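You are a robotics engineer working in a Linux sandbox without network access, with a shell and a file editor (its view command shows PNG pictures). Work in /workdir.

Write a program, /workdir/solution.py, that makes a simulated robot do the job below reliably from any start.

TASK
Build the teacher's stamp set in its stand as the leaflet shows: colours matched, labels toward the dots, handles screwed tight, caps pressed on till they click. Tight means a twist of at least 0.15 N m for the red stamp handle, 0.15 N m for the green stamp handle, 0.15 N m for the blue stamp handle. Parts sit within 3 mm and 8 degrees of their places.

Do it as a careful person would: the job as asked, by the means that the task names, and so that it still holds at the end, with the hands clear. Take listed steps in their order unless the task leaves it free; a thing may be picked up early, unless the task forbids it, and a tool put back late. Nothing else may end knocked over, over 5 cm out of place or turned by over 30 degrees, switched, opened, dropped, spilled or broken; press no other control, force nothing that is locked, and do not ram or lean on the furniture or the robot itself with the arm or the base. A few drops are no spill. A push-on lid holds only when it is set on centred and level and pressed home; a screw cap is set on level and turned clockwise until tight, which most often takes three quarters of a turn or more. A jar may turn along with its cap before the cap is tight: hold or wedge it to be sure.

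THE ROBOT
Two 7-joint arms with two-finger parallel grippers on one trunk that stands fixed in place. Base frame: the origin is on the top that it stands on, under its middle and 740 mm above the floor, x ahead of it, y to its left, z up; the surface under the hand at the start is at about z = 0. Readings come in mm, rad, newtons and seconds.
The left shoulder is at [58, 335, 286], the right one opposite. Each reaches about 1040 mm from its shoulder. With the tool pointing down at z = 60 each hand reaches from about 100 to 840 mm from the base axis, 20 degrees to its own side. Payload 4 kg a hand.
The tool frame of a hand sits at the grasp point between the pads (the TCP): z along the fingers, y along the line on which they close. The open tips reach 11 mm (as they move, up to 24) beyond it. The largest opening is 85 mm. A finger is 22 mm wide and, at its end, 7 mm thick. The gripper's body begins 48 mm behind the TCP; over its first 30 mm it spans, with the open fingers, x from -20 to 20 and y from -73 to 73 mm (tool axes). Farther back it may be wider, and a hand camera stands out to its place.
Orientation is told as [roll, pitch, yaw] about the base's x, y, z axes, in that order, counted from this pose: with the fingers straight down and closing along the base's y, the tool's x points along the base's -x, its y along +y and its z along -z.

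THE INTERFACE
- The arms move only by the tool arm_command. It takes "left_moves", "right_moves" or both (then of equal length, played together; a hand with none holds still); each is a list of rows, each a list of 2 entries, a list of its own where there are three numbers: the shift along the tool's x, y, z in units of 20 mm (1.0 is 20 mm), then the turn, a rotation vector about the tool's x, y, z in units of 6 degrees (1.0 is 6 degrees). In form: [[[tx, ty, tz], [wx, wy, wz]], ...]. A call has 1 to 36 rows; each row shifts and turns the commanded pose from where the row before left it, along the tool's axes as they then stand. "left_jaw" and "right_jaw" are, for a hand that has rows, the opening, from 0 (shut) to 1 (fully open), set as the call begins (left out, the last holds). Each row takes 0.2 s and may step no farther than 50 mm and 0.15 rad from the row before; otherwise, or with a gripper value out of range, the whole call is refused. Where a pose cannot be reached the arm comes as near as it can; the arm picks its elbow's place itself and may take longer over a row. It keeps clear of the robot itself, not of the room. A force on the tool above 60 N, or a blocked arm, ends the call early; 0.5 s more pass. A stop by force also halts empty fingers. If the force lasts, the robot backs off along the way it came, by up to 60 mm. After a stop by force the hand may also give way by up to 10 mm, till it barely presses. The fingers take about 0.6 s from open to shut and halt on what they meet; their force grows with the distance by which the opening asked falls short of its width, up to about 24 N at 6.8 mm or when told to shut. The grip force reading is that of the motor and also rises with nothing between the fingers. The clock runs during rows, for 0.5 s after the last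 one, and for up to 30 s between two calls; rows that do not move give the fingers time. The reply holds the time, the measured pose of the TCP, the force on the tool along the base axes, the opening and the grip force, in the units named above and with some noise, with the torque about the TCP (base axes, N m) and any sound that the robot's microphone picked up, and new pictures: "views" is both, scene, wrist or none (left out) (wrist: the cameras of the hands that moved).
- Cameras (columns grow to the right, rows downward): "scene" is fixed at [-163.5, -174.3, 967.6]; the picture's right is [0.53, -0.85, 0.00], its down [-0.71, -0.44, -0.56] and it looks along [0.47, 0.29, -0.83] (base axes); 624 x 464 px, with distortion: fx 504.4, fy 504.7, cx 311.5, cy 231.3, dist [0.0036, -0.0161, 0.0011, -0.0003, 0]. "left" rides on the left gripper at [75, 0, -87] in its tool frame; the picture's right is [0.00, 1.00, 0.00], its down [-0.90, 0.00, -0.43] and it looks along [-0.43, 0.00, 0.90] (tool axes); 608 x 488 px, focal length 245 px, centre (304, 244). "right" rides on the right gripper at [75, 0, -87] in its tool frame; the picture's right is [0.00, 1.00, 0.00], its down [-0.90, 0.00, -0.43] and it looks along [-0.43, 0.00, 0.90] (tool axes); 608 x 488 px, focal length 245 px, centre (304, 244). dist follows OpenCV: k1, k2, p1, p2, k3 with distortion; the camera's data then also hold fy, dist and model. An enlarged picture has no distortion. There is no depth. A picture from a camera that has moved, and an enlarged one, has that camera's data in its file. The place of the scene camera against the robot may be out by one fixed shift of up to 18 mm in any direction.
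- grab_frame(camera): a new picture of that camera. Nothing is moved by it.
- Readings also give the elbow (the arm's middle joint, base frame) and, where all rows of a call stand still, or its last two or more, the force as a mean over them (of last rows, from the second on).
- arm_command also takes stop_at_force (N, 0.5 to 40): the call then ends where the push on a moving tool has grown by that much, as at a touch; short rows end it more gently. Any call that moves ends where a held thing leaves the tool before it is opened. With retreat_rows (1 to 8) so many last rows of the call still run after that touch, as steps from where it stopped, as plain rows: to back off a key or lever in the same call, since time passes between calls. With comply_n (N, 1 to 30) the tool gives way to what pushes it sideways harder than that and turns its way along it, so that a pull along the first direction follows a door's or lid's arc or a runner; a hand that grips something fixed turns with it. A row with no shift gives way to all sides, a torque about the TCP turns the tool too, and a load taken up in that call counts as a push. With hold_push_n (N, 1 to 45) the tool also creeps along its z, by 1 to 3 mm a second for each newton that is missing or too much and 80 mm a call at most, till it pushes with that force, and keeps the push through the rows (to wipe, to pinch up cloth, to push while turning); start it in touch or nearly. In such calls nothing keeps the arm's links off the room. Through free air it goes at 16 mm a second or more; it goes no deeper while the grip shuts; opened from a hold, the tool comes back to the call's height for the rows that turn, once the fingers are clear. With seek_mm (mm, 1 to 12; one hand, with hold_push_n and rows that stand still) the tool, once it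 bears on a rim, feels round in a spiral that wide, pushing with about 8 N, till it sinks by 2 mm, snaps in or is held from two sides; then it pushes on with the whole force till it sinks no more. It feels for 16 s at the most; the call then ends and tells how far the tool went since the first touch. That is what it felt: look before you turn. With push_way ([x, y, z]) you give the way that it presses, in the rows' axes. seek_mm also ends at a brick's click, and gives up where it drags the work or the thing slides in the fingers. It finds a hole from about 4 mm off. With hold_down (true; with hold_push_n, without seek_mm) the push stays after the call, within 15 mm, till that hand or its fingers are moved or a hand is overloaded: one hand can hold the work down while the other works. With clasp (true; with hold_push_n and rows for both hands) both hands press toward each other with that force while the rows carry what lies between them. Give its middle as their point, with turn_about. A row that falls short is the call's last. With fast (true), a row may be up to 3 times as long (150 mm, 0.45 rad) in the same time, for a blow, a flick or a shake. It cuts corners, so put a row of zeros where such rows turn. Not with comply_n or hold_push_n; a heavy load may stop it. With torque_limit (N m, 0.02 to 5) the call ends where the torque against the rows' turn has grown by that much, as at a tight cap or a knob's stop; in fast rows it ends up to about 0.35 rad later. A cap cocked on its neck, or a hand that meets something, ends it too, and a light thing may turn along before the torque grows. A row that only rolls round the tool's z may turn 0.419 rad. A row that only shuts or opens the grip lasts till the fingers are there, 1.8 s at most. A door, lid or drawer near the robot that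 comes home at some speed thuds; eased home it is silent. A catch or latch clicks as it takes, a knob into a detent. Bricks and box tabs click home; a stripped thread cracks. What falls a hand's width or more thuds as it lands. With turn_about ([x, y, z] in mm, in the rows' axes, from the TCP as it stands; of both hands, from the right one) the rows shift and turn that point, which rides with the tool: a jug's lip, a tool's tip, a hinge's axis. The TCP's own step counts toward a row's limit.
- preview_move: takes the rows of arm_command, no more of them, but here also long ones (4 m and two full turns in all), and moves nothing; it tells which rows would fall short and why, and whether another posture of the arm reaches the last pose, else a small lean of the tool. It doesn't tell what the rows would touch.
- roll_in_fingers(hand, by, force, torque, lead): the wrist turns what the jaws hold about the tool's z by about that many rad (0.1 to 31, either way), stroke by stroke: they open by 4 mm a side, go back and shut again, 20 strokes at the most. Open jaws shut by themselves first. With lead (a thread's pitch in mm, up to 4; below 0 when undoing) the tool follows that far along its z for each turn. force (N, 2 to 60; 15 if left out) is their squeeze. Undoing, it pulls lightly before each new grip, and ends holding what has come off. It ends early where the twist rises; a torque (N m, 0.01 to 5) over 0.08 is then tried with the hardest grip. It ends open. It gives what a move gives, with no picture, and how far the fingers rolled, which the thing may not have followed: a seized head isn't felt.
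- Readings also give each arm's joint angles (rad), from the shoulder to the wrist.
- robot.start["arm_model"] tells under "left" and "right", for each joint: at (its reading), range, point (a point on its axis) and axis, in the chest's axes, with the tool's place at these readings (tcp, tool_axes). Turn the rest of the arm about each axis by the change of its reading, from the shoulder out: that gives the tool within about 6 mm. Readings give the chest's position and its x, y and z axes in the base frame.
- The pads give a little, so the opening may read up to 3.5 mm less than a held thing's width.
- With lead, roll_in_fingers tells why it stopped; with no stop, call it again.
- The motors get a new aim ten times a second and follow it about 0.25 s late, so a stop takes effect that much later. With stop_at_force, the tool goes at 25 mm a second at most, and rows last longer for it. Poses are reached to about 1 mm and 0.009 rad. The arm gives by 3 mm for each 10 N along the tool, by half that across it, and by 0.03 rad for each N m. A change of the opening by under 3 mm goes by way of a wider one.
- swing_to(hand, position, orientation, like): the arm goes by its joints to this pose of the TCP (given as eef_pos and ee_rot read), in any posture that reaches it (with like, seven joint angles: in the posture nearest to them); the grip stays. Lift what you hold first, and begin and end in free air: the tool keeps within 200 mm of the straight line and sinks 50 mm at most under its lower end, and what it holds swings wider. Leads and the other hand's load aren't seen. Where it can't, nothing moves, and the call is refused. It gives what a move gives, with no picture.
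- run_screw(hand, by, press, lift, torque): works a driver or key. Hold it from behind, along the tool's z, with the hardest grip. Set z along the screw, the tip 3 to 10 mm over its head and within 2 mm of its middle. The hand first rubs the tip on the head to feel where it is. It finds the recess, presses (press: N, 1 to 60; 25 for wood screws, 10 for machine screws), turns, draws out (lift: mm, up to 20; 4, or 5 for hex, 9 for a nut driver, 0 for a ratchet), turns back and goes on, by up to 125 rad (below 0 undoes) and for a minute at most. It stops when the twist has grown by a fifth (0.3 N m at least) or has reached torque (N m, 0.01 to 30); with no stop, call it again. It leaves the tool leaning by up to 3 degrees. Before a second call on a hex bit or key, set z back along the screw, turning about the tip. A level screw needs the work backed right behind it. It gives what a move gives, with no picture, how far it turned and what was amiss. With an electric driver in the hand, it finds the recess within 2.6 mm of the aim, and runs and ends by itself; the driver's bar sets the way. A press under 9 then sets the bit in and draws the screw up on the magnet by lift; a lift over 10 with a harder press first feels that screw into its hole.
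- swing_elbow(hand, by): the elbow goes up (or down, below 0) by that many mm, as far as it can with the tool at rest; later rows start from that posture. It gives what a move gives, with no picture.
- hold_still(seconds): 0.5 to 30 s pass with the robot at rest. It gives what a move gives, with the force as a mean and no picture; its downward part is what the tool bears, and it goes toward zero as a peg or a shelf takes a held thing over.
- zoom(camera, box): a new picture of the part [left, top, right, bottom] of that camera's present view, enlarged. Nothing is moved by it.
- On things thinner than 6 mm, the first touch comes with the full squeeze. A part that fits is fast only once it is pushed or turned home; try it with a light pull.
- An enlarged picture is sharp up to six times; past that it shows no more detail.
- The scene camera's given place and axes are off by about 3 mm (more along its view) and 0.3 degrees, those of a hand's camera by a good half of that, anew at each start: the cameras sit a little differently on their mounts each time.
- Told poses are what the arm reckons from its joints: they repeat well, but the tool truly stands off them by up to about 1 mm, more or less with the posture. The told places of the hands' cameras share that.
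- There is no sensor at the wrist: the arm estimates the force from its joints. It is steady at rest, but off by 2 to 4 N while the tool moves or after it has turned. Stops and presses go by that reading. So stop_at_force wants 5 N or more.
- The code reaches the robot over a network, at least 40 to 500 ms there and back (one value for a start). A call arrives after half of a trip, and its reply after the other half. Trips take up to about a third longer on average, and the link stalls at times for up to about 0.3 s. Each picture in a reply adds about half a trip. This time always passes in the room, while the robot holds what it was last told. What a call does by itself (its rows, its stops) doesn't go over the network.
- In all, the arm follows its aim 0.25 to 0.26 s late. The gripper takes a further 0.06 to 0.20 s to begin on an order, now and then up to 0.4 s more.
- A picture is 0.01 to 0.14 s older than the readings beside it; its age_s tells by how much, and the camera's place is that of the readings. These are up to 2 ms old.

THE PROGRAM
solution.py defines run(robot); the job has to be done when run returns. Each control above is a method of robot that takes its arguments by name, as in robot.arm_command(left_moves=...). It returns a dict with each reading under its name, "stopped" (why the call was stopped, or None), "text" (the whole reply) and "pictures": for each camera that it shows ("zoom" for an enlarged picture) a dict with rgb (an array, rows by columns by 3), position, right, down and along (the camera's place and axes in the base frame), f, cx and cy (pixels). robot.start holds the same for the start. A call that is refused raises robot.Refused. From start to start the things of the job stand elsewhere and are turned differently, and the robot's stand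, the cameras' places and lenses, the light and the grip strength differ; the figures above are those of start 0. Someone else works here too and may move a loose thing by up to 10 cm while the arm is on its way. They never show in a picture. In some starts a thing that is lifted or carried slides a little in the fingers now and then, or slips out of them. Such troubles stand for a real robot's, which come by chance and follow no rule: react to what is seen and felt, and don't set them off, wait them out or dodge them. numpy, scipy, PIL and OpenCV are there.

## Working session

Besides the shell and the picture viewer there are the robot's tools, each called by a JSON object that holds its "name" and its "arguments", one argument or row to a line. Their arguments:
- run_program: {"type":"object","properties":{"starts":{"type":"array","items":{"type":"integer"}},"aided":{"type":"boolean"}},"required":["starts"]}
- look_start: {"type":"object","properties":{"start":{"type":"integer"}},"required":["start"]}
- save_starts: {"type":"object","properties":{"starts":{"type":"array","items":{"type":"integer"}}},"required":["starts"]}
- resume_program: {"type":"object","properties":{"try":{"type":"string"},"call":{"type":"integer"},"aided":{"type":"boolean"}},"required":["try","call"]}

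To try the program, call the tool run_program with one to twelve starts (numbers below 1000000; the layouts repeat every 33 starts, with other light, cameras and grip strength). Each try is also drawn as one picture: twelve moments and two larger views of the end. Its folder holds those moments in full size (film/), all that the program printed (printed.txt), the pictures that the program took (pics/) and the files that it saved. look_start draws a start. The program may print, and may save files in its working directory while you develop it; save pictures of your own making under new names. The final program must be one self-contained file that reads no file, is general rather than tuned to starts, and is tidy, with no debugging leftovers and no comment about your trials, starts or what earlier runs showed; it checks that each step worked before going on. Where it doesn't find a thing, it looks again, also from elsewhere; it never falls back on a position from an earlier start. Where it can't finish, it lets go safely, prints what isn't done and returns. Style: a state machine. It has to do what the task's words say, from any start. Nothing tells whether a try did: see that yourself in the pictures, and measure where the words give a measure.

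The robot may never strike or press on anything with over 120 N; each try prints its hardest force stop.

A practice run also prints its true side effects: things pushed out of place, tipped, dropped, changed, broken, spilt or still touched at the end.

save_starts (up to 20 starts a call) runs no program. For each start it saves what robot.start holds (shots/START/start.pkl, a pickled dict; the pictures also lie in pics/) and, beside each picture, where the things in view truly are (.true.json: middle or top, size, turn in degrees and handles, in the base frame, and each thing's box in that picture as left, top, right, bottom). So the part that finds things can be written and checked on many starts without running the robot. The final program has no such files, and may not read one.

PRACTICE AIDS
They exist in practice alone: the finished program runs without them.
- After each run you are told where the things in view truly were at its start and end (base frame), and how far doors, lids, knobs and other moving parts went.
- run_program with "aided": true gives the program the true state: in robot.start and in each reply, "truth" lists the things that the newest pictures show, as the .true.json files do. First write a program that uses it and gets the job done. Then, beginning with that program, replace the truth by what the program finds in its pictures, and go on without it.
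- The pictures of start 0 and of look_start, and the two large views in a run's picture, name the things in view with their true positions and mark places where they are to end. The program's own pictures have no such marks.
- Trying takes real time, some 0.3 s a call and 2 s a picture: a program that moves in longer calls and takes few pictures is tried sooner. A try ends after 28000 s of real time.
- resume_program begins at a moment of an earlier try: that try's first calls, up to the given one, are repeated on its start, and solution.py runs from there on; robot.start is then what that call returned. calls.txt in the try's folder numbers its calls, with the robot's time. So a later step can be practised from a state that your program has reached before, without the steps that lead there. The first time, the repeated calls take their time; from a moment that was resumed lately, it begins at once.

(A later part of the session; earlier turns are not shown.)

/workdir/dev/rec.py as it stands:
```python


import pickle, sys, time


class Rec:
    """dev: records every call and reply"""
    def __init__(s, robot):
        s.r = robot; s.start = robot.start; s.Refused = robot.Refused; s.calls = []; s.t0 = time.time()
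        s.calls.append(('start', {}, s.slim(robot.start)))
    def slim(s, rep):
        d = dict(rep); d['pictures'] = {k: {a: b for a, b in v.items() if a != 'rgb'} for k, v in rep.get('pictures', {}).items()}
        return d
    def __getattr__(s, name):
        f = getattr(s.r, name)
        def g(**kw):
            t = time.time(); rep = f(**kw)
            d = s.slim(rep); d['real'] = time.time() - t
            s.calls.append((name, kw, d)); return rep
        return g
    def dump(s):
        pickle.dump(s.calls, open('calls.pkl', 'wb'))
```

```bash
cd /workdir && ls && wc -l src/*.py solution.py && cat build.sh
```

```text
__pycache__
build.sh
cache.py
dev
dv.py
ed.py
ev.py
hv.py
ik.py
ins.py
main.py
maps.py
mont.py
ol.py
pics
pm.py
replay.py
runs
shots
slides.py
snap.py
solution.py
src
src_v1
src_v2
st.py
stands.py
start0
tr.py
tr2.py
v
xl.py
    99 src/10_base.py
    30 src/15_hand.py
   218 src/20_arm.py
   113 src/30_view.py
    42 src/40_stereo.py
    96 src/45_edges.py
    84 src/50_stand.py
   278 src/55_parts.py
   217 src/60_world.py
   275 src/70_plan.py
   516 src/80_job.py
  2081 solution.py
  4049 total
#!/bin/bash
cd /workdir
cat src/*.py > main.py
if [ "$1" = dev ]; then cat main.py dev/rec.py dev/$2.py > solution.py; else cp main.py solution.py; fi
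python3 -c "import ast;ast.parse(open('solution.py').read())"
```

```bash
cd /workdir && ./build.sh dev log && cat src/10_base.py src/15_hand.py src/20_arm.py
```

```text
"""Builds the teacher's stamp set in its stand: dies, mounts, handles, caps, ink pad.

Lengths are in mm and angles in rad. A pose is a 4 x 4 matrix in the base frame, unless its name says otherwise.
"""
import contextlib
import heapq
import itertools
from collections import Counter
from dataclasses import dataclass, field
from functools import cached_property

import cv2
import numpy as np
from scipy import ndimage
from scipy.spatial import cKDTree
from scipy.spatial.transform import Rotation

UP = np.array([0.0, 0.0, 1.0])
TOOL_DOWN = np.diag([-1.0, 1.0, -1.0])


# ---------------------------------------------------------------------------------------------------- geometry

def turn(vector):
    """Rotation matrix of a rotation vector."""
    return Rotation.from_rotvec(vector).as_matrix()


def turn_vector(matrix):
    return Rotation.from_matrix(matrix).as_rotvec()


def yawed(angle):
    return turn([0.0, 0.0, angle])


def pose(position=(0.0, 0.0, 0.0), rotation=None):
    out = np.eye(4)
    out[:3, 3] = position
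    if rotation is not None:
        out[:3, :3] = rotation
    return out


def inverse(T):
    return pose(-T[:3, :3].T @ T[:3, 3], T[:3, :3].T)


def apply(T, points):
    return np.asarray(points, float) @ T[:3, :3].T + T[:3, 3]


def shifted(T, by):
    return pose(T[:3, 3] + by, T[:3, :3])


def backed(T, by):
    return T @ pose([0.0, 0.0, -by])


def unit(vector):
    return vector / max(np.linalg.norm(vector), 1e-9)


def wrapped(angle):
    return (angle + np.pi) % (2 * np.pi) - np.pi


def swing(start, end):
    """The shortest rotation vector that takes one direction to another."""
    axis = np.cross(start, end)
    if np.linalg.norm(axis) < 1e-6:
        axis = np.cross(start, [0.6, 0.8, 0.1])
    return unit(axis) * np.arccos(np.clip(np.dot(start, end), -1.0, 1.0))


def tilt_of(T):
    return np.arccos(np.clip(T[2, 2], -1.0, 1.0))


def yaw_of(T):
    """The turn about the vertical that is left when the tilt is taken out."""
    level = turn(swing(T[:3, 2], UP)) @ T[:3, :3]
    return np.arctan2(level[1, 0], level[0, 0])


def gap(A, B):
    """Distance and angle between two poses."""
    return np.linalg.norm(A[:3, 3] - B[:3, 3]), np.linalg.norm(turn_vector(A[:3, :3].T @ B[:3, :3]))


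def between(A, B, share):
    spin = turn_vector(A[:3, :3].T @ B[:3, :3])
    return pose(A[:3, 3] + share * (B[:3, 3] - A[:3, 3]), A[:3, :3] @ turn(share * spin))


def lattice(low, high, pitch):
    return np.array(list(itertools.product(*[np.linspace(a, b, 1 + int(np.ceil((b - a) / pitch)))
                                             for a, b in zip(low, high)])))


# ------------------------------------------------------------------------------------------ the shape of a hand

FULL_OPENING = 85.0


def tip_reach(opening):
    """How far the finger tips stand beyond the TCP."""
    return np.sqrt(57.5 ** 2 - (opening / 2 - 5.5) ** 2) - 33.0


def corners(low, high):
    return np.array(list(itertools.product(*zip(low, high))), float)


def finger_boxes(opening):
    """Pads, their supports and knuckles, and the palm, as opposite corners in the tool frame."""
    inner, tip = opening / 2, tip_reach(opening)
    left = [((-11, inner, tip - 38), (11, inner + 7.5, tip)),
            ((-8, inner, tip - 44), (8, inner + 14, tip - 6)),
            ((-16, inner, tip - 60), (16, inner + 32, tip - 40)),
            ((-19, 10, -95), (19, max(inner, 25.0) + 22, tip - 56))]
    right = [((low[0], -high[1], low[2]), (high[0], -low[1], high[2])) for low, high in left]
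    return left + right + [((-20, -42, -95), (20, 42, -46))]


BODY_BOXES = [((-15, -70, -97), (15, 70, -76)), ((-36, -36, -150), (36, 36, -95)), ((30, -14, -120), (100, 14, -81)),
              ((-56, -16, -123), (-30, 16, -87)), ((30, -48, -172), (73, 48, -133))]
LINK_RADIUS = 47.0

# -------------------------------------------------------------------------------------------------------- arms

STILL_ROW = [[0.0, 0.0, 0.0], [0.0, 0.0, 0.0]]
MAX_ROWS = 36


def row_between(A, B):
    step = inverse(A) @ B
    return [(step[:3, 3] / 20.0).tolist(), (np.degrees(turn_vector(step[:3, :3])) / 6.0).tolist()]


def subdivided(start, path, step=45.0, angle=0.14):
    """The poses of a path, with more put in so that no step is too long for a row."""
    out = []
    for goal in path:
        distance, spin = gap(start, goal)
        count = int(max(1, np.ceil(distance / step), np.ceil(spin / angle)))
        out += [between(start, goal, (k + 1) / count) for k in range(count)]
        start = goal
    return out


class Chain:
    """The joints of an arm. The robot turns them as little as it can, so the elbow's way can be foreseen."""

    def __init__(self, model, chest):
        self.readings = np.array(model["at"])
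        self.points, self.axes = apply(chest, model["point"]), model["axis"] @ chest[:3, :3].T
        self.tool = chest @ pose(model["tcp"], np.array(model["tool_axes"]).T)

    def at(self, joints):
        """The tool's pose, and a point and the axis of each joint."""
        T, points, axes = np.eye(4), [], []
        for point, axis, rotation in zip(self.points, self.axes, turn(self.axes * (joints - self.readings)[:, None])):
            points.append(apply(T, point))
            axes.append(T[:3, :3] @ axis)
            T = T @ pose(point - rotation @ point, rotation)
        return T @ self.tool, np.array(points), np.array(axes)

    def elbows(self, joints, path):
        for goal in path:
            for _ in range(3):
                T, points, axes = self.at(joints)
                slopes = np.vstack([np.cross(axes, T[:3, 3] - points).T / 1000.0, axes.T])
                miss = np.append((goal[:3, 3] - T[:3, 3]) / 1000.0, turn_vector(goal[:3, :3] @ T[:3, :3].T))
                joints = joints + np.linalg.lstsq(slopes, miss, rcond=0.01)[0]
            yield points[3]


class Arm:
    """One arm with its gripper and camera: readings, moves in absolute poses, and a rough model of its reach."""

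    def __init__(self, robot, side):
        self.robot, self.side = robot, side
        start = robot.start
        self.chain = Chain(start["arm_model"][side], pose(start["chest position"], np.array(start["chest axes"]).T))
        points, axes, tool = self.chain.points, self.chain.axes, self.chain.tool
        self.shoulder = np.array([points[0][0], points[0][1], points[1][2]])
        self.upper_length = np.linalg.norm(points[3] - points[1])
        self.fore_length = np.linalg.norm(points[5] - points[3])
        self.hand_length = np.linalg.norm(tool[:3, 3] - points[5])
        self.turn_sign, self.roll_sign = np.sign(axes[0, 2]), -np.sign(axes[6] @ tool[:3, 2])
        self.inward = -np.sign(self.shoulder[1])
        self.heard = []
        self.read(start)
        self.aim = self.pose
        self.camera = Camera(start["pictures"][side], self.pose)

    def read(self, reply):
        side = self.side
        self.pose = pose(reply[side + "_eef_pos"],
                         Rotation.from_euler("xyz", reply[side + "_ee_rot"]).as_matrix() @ TOOL_DOWN)
        self.opening = reply[side + "_opening"]
        self.joints, self.elbow = np.array(reply[side + "_joint angles"]), np.array(reply[side + "_elbow"])
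        self.stopped = reply["stopped"] or ""
        self.heard += [line for line in reply["text"].splitlines() if line.startswith("heard")]

    @property
    def wound(self):
        """How far the upper arm is twisted from its usual posture."""
        return abs(self.joints[2])

    def heard_click(self):
        return any("snap" in sound or "click" in sound for sound in self.heard)

    def move(self, path=(), opening=None, still=0, step=45.0, **options):
        """Follows poses by straight lines. True if the tool got there and the call was not stopped."""
        poses = subdivided(self.aim, path, step) + [None] * still
        while poses:
            batch, poses = poses[:MAX_ROWS], poses[MAX_ROWS:]
            rows = []
            for goal in batch:
                rows.append(STILL_ROW if goal is None else row_between(self.aim, goal))
                self.aim = self.aim if goal is None else goal
            arguments = dict(options, **{self.side + "_moves": rows})
            if opening is not None:
                arguments[self.side + "_jaw"] = float(np.clip(opening / FULL_OPENING, 0.0, 1.0))
            self.read(self.robot.arm_command(**arguments))
            distance, spin = gap(self.aim, self.pose)
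            if self.stopped or distance > 1.8 or spin > 0.015:
                self.aim = self.pose
            if self.stopped or distance > 6.0 or spin > 0.04:
                return False
        return True

    def set_fingers(self, opening):
        self.move(opening=opening, still=4)

    def roll(self, by, **options):
        """Turns what the fingers hold, stroke by stroke. Gives the angle that they rolled."""
        reply = self.robot.roll_in_fingers(hand=self.side, by=by, **options)
        self.read(reply)
        self.aim = self.pose
        return reply["fingers rolled"]

    def raise_elbow(self):
        rise = self.elbow_of(self.pose)[2] - self.elbow[2]
        if rise > 3.0:
            self.read(self.robot.swing_elbow(hand=self.side, by=float(rise + 5.0)))
            self.aim = self.pose

    def unwind(self):
        """Swings the joints back to their usual posture; the tool ends where it was."""
        like = [self.turn_sign * self.heading(self.pose), 0.3, 0.0, 1.5, 0.0, 1.4, self.roll_sign * self.split(self.pose)[1]]
        angles = Rotation.from_matrix(self.pose[:3, :3] @ TOOL_DOWN).as_euler("xyz")
        with contextlib.suppress(self.robot.Refused):
            self.read(self.robot.swing_to(hand=self.side, position=self.pose[:3, 3].tolist(), orientation=angles.tolist(),
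                                          like=[float(angle) for angle in like]))
        self.aim = self.pose

    def in_reach(self, path):
        """Asks the robot whether it can follow the poses from where it stands."""
        poses = [self.aim] + path[::-1][::1 + len(path) // MAX_ROWS][::-1]
        rows = [row_between(A, B) for A, B in zip(poses, poses[1:])]
        try:
            return "fall short" not in self.robot.preview_move(**{self.side + "_moves": rows})["text"]
        except self.robot.Refused:
            return False

    def wrist_of(self, T):
        return T[:3, 3] - self.hand_length * T[:3, 2]

    def heading(self, T):
        wrist = self.wrist_of(T) - self.shoulder
        return np.arctan2(wrist[1], wrist[0])

    def split(self, T):
        """A tool orientation as lean and twist; at twist 0 the camera stands away from the shoulder."""
        lean = swing(-UP, T[:3, 2])
        level = turn(-lean) @ T[:3, :3]
        return lean, wrapped(np.arctan2(level[1, 0], level[0, 0]) - self.heading(T))

    def joined(self, position, lean, twist):
        T = pose(position, turn(lean) @ TOOL_DOWN)
        return pose(position, turn(lean) @ yawed(self.heading(T) + np.pi + twist) @ TOOL_DOWN)

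    def elbow_of(self, T):
        line = self.wrist_of(T) - self.shoulder
        span = np.linalg.norm(line)
        along = (span ** 2 + self.upper_length ** 2 - self.fore_length ** 2) / (2 * span)
        line = line / span
        return (self.shoulder + along * line
                + np.sqrt(max(self.upper_length ** 2 - along ** 2, 0.0)) * unit(UP - line[2] * line))

    def strain(self, T):
        """0 for an easy pose, growing toward the joints' ends; infinite beyond them."""
        wrist = self.wrist_of(T)
        span = np.linalg.norm(wrist - self.shoulder)
        longest = self.upper_length + self.fore_length
        bend = np.arccos(np.clip(np.dot(unit(wrist - self.elbow_of(T)), T[:3, 2]), -1.0, 1.0))
        twist = abs(self.split(T)[1])
        if not 0.345 * longest < span < 0.985 * longest or bend > 1.95 or twist > 2.65:
            return np.inf
        return (max(0.0, 0.43 - span / longest) * 12 + max(0.0, span / longest - 0.92) * 15
                + max(0.0, bend - 1.6) * 2 + max(0.0, twist - 1.8))

    def station(self, bearing, radius, height, twist):
        """A pose with the fingers down, at a bearing from the shoulder that counts from ahead toward the other arm."""
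        way = np.array([np.cos(bearing), self.inward * np.sin(bearing)])
        return self.joined([*(self.shoulder[:2] + radius * way), height], np.zeros(3), self.inward * twist)

    def present_twist(self):
        """The twist, on the side of the last joint's dead zone where the arm really is."""
        twist = self.split(self.aim)[1]
        if abs(twist) > 2.4 and twist * self.roll_sign * self.joints[6] < -4.0:
            twist -= 2 * np.pi * np.sign(twist)
        return twist

    def sweep(self, start, goal, bow):
        """Poses on a bowed way to a goal that keep the wrist off the shoulder and out of the last joint's dead zone."""
        lean_a, twist_a = self.split(start)[0], self.present_twist()
        lean_b, twist_b = self.split(goal)
        a, b = start[:3, 3], goal[:3, 3]
        spin = abs(twist_b - twist_a + wrapped(self.heading(goal) - self.heading(start)))
        count = int(np.ceil(max((np.linalg.norm(b - a) + 2 * np.linalg.norm(bow)) / 40.0,
                                np.hypot(spin, np.linalg.norm(lean_b - lean_a)) / 0.13, 1.0)))
        nearest = min([300.0] + [np.linalg.norm((self.wrist_of(T) - self.shoulder)[:2]) for T in (start, goal)])
        poses = []
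        for step in np.linspace(0.0, 1.0, count + 1)[1:-1]:
            share = (1 - np.cos(np.pi * step)) / 2 if np.any(bow) else step
            position = a + share * (b - a) + np.sin(np.pi * step) * bow
            lean = lean_a + share * (lean_b - lean_a)
            out = (position + self.hand_length * turn(lean) @ UP - self.shoulder) * [1.0, 1.0, 0.0]
            position = position + unit(out) * max(0.0, nearest - np.linalg.norm(out))
            poses.append(self.joined(position, lean, twist_a + share * (twist_b - twist_a)))
        return poses + [goal]

    def look(self, at=None, reach=0.0):
        """A picture: the whole one, or one enlarged to show so many mm around a point."""
        if at is None:
            return View(self.robot.grab_frame(camera=self.side)["pictures"][self.side], self.camera, self.opening)
        camera = self.camera
        local = apply(inverse(self.pose @ camera.mount), at)
        half = camera.size / 2 * np.clip(2 * camera.f * reach / local[2] / camera.size[1], 1 / 5.9, 0.99)
        middle = np.clip(camera.size / 2 + camera.f * local[:2] / local[2], half, camera.size - half)
        box = [int(round(value)) for value in (*(middle - half), *(middle + half))]
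        return View(self.robot.zoom(camera=self.side, box=box)["pictures"]["zoom"], camera, self.opening)
```

```bash
cd /workdir && cat src/80_job.py | head -270
```

```text
# ----------------------------------------------------------------------------------------------------- the job

STEPS = [Part(colour, kind) for kind in (DIE, MOUNT, HANDLE, CAP) for colour in ("blue", "green", "red")]
STEPS.append(Part("purple", PAD))
STATIONS = [(10, 380.0, 1), (55, 380.0, -1)]  # bearing in degrees, radius, and looking outward (1) or inward (-1)
FAR_STATIONS = [(10, 590.0, -1), (-35, 380.0, -1)]
SURVEY_HEIGHT = 345.0
TOUCH = 7.0
TIGHT = 0.3
PECKS = [np.zeros(3)] + [yawed(k * np.pi / 3) @ [1.9, 0.0, 0.0] for k in (0, 3, 1, 4, 2, 5)]
LEAST_THREAD = 12.0  # rad; a handle that sticks sooner sits askew
MOST_SURVEYS = 4
MOST_ATTEMPTS = 14


class Job:
    """The state machine. Each state is a method that gives the next state, or None at the end."""

    def __init__(self, robot):
        self.robot = robot
        self.arms = [Arm(robot, "right"), Arm(robot, "left")]
        self.world = World()
        self.planner = Planner(self.world, self.arms)
        self.arm = None      # the arm at work
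        self.part = None     # the part at hand
        self.lying = None    # its pose where it was found
        self.clutter = None  # points of the things around it
        self.grip = None     # its pose in the tool frame while it is held
        self.goal = None     # the pose that it is to take in the stand
        self.fastened = []   # the handles that went tight and the caps that clicked
        self.doubts = []
        self.tries = Counter()

    def run(self):
        state = self.survey
        while state:
            try:
                state = state()
            except self.robot.Refused as refusal:
                self.doubts.append(f"the robot refused a call ({refusal})")
                state = self.report if state == self.finish else self.finish

    # Moves and looks that the states share

    def count(self, what):
        """Counts a try at something for the part at hand. Gives how many went before."""
        self.tries[self.part, what] += 1
        return self.tries[self.part, what] - 1

    def load(self):
        return None if self.grip is None else apply(self.grip, self.part.kind.points)

    def held(self):
        return self.arm.pose @ self.grip

    def travel(self, goal, onward=()):
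        """Goes by a clear way to a pose from which some more can be reached; raises the elbow where it would sag."""
        arm, path = self.arm, self.planner.route(self.arm, goal, self.load(), onward)
        while path:
            steady = max(self.planner.steady_steps(arm, path + list(onward)), 2)
            if not arm.move(path[:steady], opening=FULL_OPENING if self.grip is None else None, still=1):
                return False
            if steady < len(path) + len(onward):
                arm.raise_elbow()
            path = path[steady:]
        return path is not None

    def rest(self):
        if self.travel(self.planner.rests[self.arm]) and self.arm.wound > 1.0:
            self.arm.unwind()

    def use(self, arm):
        """Sends the other arm to rest before an arm begins."""
        if self.arm not in (None, arm):
            self.rest()
        self.arm = arm

    def withdraw(self, rise=0.0):
        """Up by some mm, back along the fingers, and up out of everything; where the mast bars that, away from it."""
        arm = self.arm
        outward, boxes, paths = unit(arm.aim[:3, 3] * [1, 1, 0]), hand_boxes(arm.opening, self.load()), []
        for up, out in ((rise, 0.0), (0.0, 0.0), (0.0, 25.0), (0.0, 70.0)):
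            low = shifted(backed(arm.aim, BACK_OFF), up * UP + out * outward)
            paths.append([shifted(arm.aim, up * UP), low, self.planner.lifted(low, boxes)])
        arm.move(next((path for path in paths if arm.in_reach(path)), paths[1]), still=1)

    def let_go(self):
        self.arm.set_fingers(min(self.arm.opening + 10.0, FULL_OPENING))
        self.grip = None
        self.withdraw()

    def visit(self, point, slant, whim, wish=lambda arm, T: 0.0, onward=lambda T: [T]):
        """Goes where an empty hand sees a point. Gives the poses that it can go on through, or None."""
        def cost(arm, T):
            return 0.6 * (arm is not self.arm) + wish(arm, T)

        for arm, T in itertools.islice(self.planner.viewpoints(point, self.arms, slant, whim, cost), 8):
            self.use(arm)
            if self.travel(onward(T)[0], onward(T)[1:]):
                return onward(T)
        return None

    def stereo(self, poses, at=None, reach=0.0):
        views = [self.arm.look(at, reach)]
        for T in poses[1:]:
            self.arm.move([T], still=1)
            views.append(self.arm.look(at, reach))
        return views

    def covers(self, view, stand):
        """What hides the stand: the parts in it and the one in the hand."""
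        held = [] if self.grip is None else [apply(view.tool, 1.1 * self.load())]
        return self.world.placed_solids(stand) + held

    def seek_stand(self, views, middle, reach):
        """Seeks the stand within a reach of a point. False if no turn of it fits clearly best."""
        results = [fit_stand(views, guess, self.covers, (9.0, 6.0, 4.0)) for guess in guess_stands(views, middle, reach)]
        (stand, best), (_, second) = sorted(results, key=lambda result: -result[1])[:2]
        if best > max(0.5, second + 0.08):
            self.world.stand = stand
        return best > max(0.5, second + 0.08)

    def track_stand(self, view):
        """Measures the stand closely, and seeks it nearby if it was moved. False if it isn't found."""
        world = self.world
        for least in (0.85, 0.7):
            stand, share = fit_stand([view], world.stand, self.covers, (7.0, 4.0, 2.0, 1.5), give=1.5)
            if share > least:
                world.stand = stand
                return True
            if not self.seek_stand([view], world.stand[:2, 3], 170.0):
                break
        return False

    def measure_grip(self):
        """Measures how the part lies between the fingers. False if the picture doesn't show it clearly."""
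        view = self.arm.look(apply(self.held(), self.part.kind.middle), 44.0)
        T, share = trace_held(view, self.part, view.tool @ self.grip)
        if share > 0.55:
            self.grip = inverse(view.tool) @ T
        return share > 0.55

    def sits_straight(self):
        """Whether the part is so held that nearly upright fingers can set it in."""
        kind = self.part.kind
        tips = lowest(inverse(self.grip), np.array(finger_boxes(self.arm.opening))) - (kind.waist - kind.bite)
        return self.grip[2, 2] < -np.cos(0.14) and abs(apply(self.grip, kind.waist * UP)[0]) < 9.0 and tips > -1.8

    def lost(self):
        """Whether the part has left the fingers; if so, it is to be sought below them."""
        arm = self.arm
        if arm.opening > np.ptp(self.load()[:, 1]) - 7.0:
            return False
        self.world.expect(self.part, arm.pose[:3, 3] * [1, 1, 0] + 12.0 * UP)
        self.grip = None
        self.withdraw()
        return True

    def lower(self, T, depth):
        """Lowers the held part to just above a pose of the tool, then feels on down by some mm at most."""
        arm = self.arm
        if arm.move([T], stop_at_force=TOUCH):
            aside = (T[:3, 3] - arm.pose[:3, 3]) * [1, 1, 0]
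            arm.move([shifted(arm.aim, aside - 2.0 * UP), shifted(arm.aim, aside - depth * UP)], step=3.0, stop_at_force=TOUCH)

    def look_at_label(self, part, T, whim):
        """Looks at a long side of a mount at a pose. Gives the side of its label, or 0."""
        middle = apply(T, MOUNT.middle)

        def frontal(arm, tool):
            return 12.0 * max(0.0, 0.4 - abs(unit(apply(tool, arm.camera.mount[:3, 3]) - middle) @ T[:3, 1]))

        if not self.visit(middle, 0.5, whim, frontal):
            return 0
        view = self.arm.look(middle, 45.0)
        T, share = retrace(view, part, T)
        return label_side(view, part, T) if share > 0.5 else 0

    def seen_in_place(self, part):
        """Whether pictures from where the hand is, or from elsewhere, show a part in its place."""
        world, kind = self.world, part.kind
        for look in range(4):
            middle = apply(part.place(world.stand), kind.middle)
            near = np.linalg.norm((self.arm.pose[:3, 3] - middle)[:2]) < 40.0 and not look
            if near or self.visit(middle, 0.3, 1.5 * look):
                self.arm.set_fingers(FULL_OPENING)
                if self.track_stand(self.arm.look()):
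                    place = part.place(world.stand)
                    view = self.arm.look(apply(place, kind.middle), 48.0)
                    T, share = trace([view], part, place, [1.5, 1.5, 0.2, 1e-5, 1e-5, 0.05], (3.0, 1.5, 0.8),
                                     sunk=max(0.0, STAND_TOP - kind.seat))
                    distance, angle = gap(T, place)
                    if share > 0.5 and distance < 2.5 and (kind.round or angle < 0.12):
                        return True
        return False

    # States

    def survey(self):
        """Looks over the whole table for the stand, the obstacles and the parts."""
        world, planner = self.world, self.planner
        before = self.tries["survey"]
        self.tries["survey"] += 1
        if before == MOST_SURVEYS:
            return self.finish
        world.hints = []
        if not before:
            for arm in self.arms:
                arm.move([shifted(arm.aim, UP * max(0.0, SURVEY_HEIGHT - arm.aim[2, 3]))])
                planner.rests[arm] = arm.station(np.radians(10), 380.0, SURVEY_HEIGHT, 0.0)
            for self.arm in self.arms:
                self.rest()
        views, twist = [], (np.pi / 2, -np.pi / 2, 0.0, 0.8)[before]
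        for arm in self.arms[::-1]:
            for bearing, radius, way in STATIONS + FAR_STATIONS:
                T = arm.station(np.radians(bearing), radius, SURVEY_HEIGHT, way * twist)
                if (bearing, radius, way) in STATIONS or planner.over_table(arm, T):
                    self.use(arm)
                    if self.travel(triangle(T)[0], triangle(T)[1:]):
                        station = self.stereo(triangle(T))
                        arm.camera.tables += [table_colour(view.rgb) for view in station]
                        world.add_station(station)
                        views.append(station[0])
        planner.choose_rests()
        for self.arm in self.arms:
            self.rest()
        if not views or not self.seek_stand(views, (400.0, 0.0), 560.0):
            return self.survey
        return self.find if self.part else self.calibrate

    def calibrate(self):
        """Rolls each hand above the stand, to learn where its camera truly sits."""
        world = self.world
        for arm in self.arms[::-1]:
            self.use(arm)
            views, obstacles = [], self.planner.surroundings(arm)
            for twist, height in ((-2.0, 230.0), (-0.7, 170.0), (0.7, 230.0), (2.0, 170.0)):
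                poses = [arm.joined(world.stand[:3, 3] + (height + more) * UP, np.zeros(3), arm.inward * twist)
                         for more in (0, 60, 120)]
                clear = [T for T in poses
                         if np.isfinite(arm.strain(T)) and room(arm, T, hand_boxes(FULL_OPENING), obstacles) > 15.0]
                if clear and self.travel(clear[0]):
                    views.append(arm.look())
            if len(views) >= 3:
                stand, share = fit_stand(views, world.stand, self.covers, (9.0, 6.0, 4.0, 3.0, 2.0, 1.5), camera=arm.camera)
                if share > 0.65:
                    world.stand = stand
                else:
                    arm.camera.fix = np.eye(4)
        return self.next_part

    def next_part(self):
        left = [part for part in STEPS if part not in self.world.placed]
        self.part = left[0] if left else None
        return self.find if left else self.inspect

    def find(self):
        """Looks closely at the likeliest place of the part, and measures it and what lies around it."""
        world, part = self.world, self.part
        hint = world.best_hint(part)
        if hint is None:
            return self.survey
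        hint.visits += 1
        if self.arm.wound > 1.6:
            self.rest()
        place = part.place(world.stand)[:3, 3]

        def handiness(arm, _):
```

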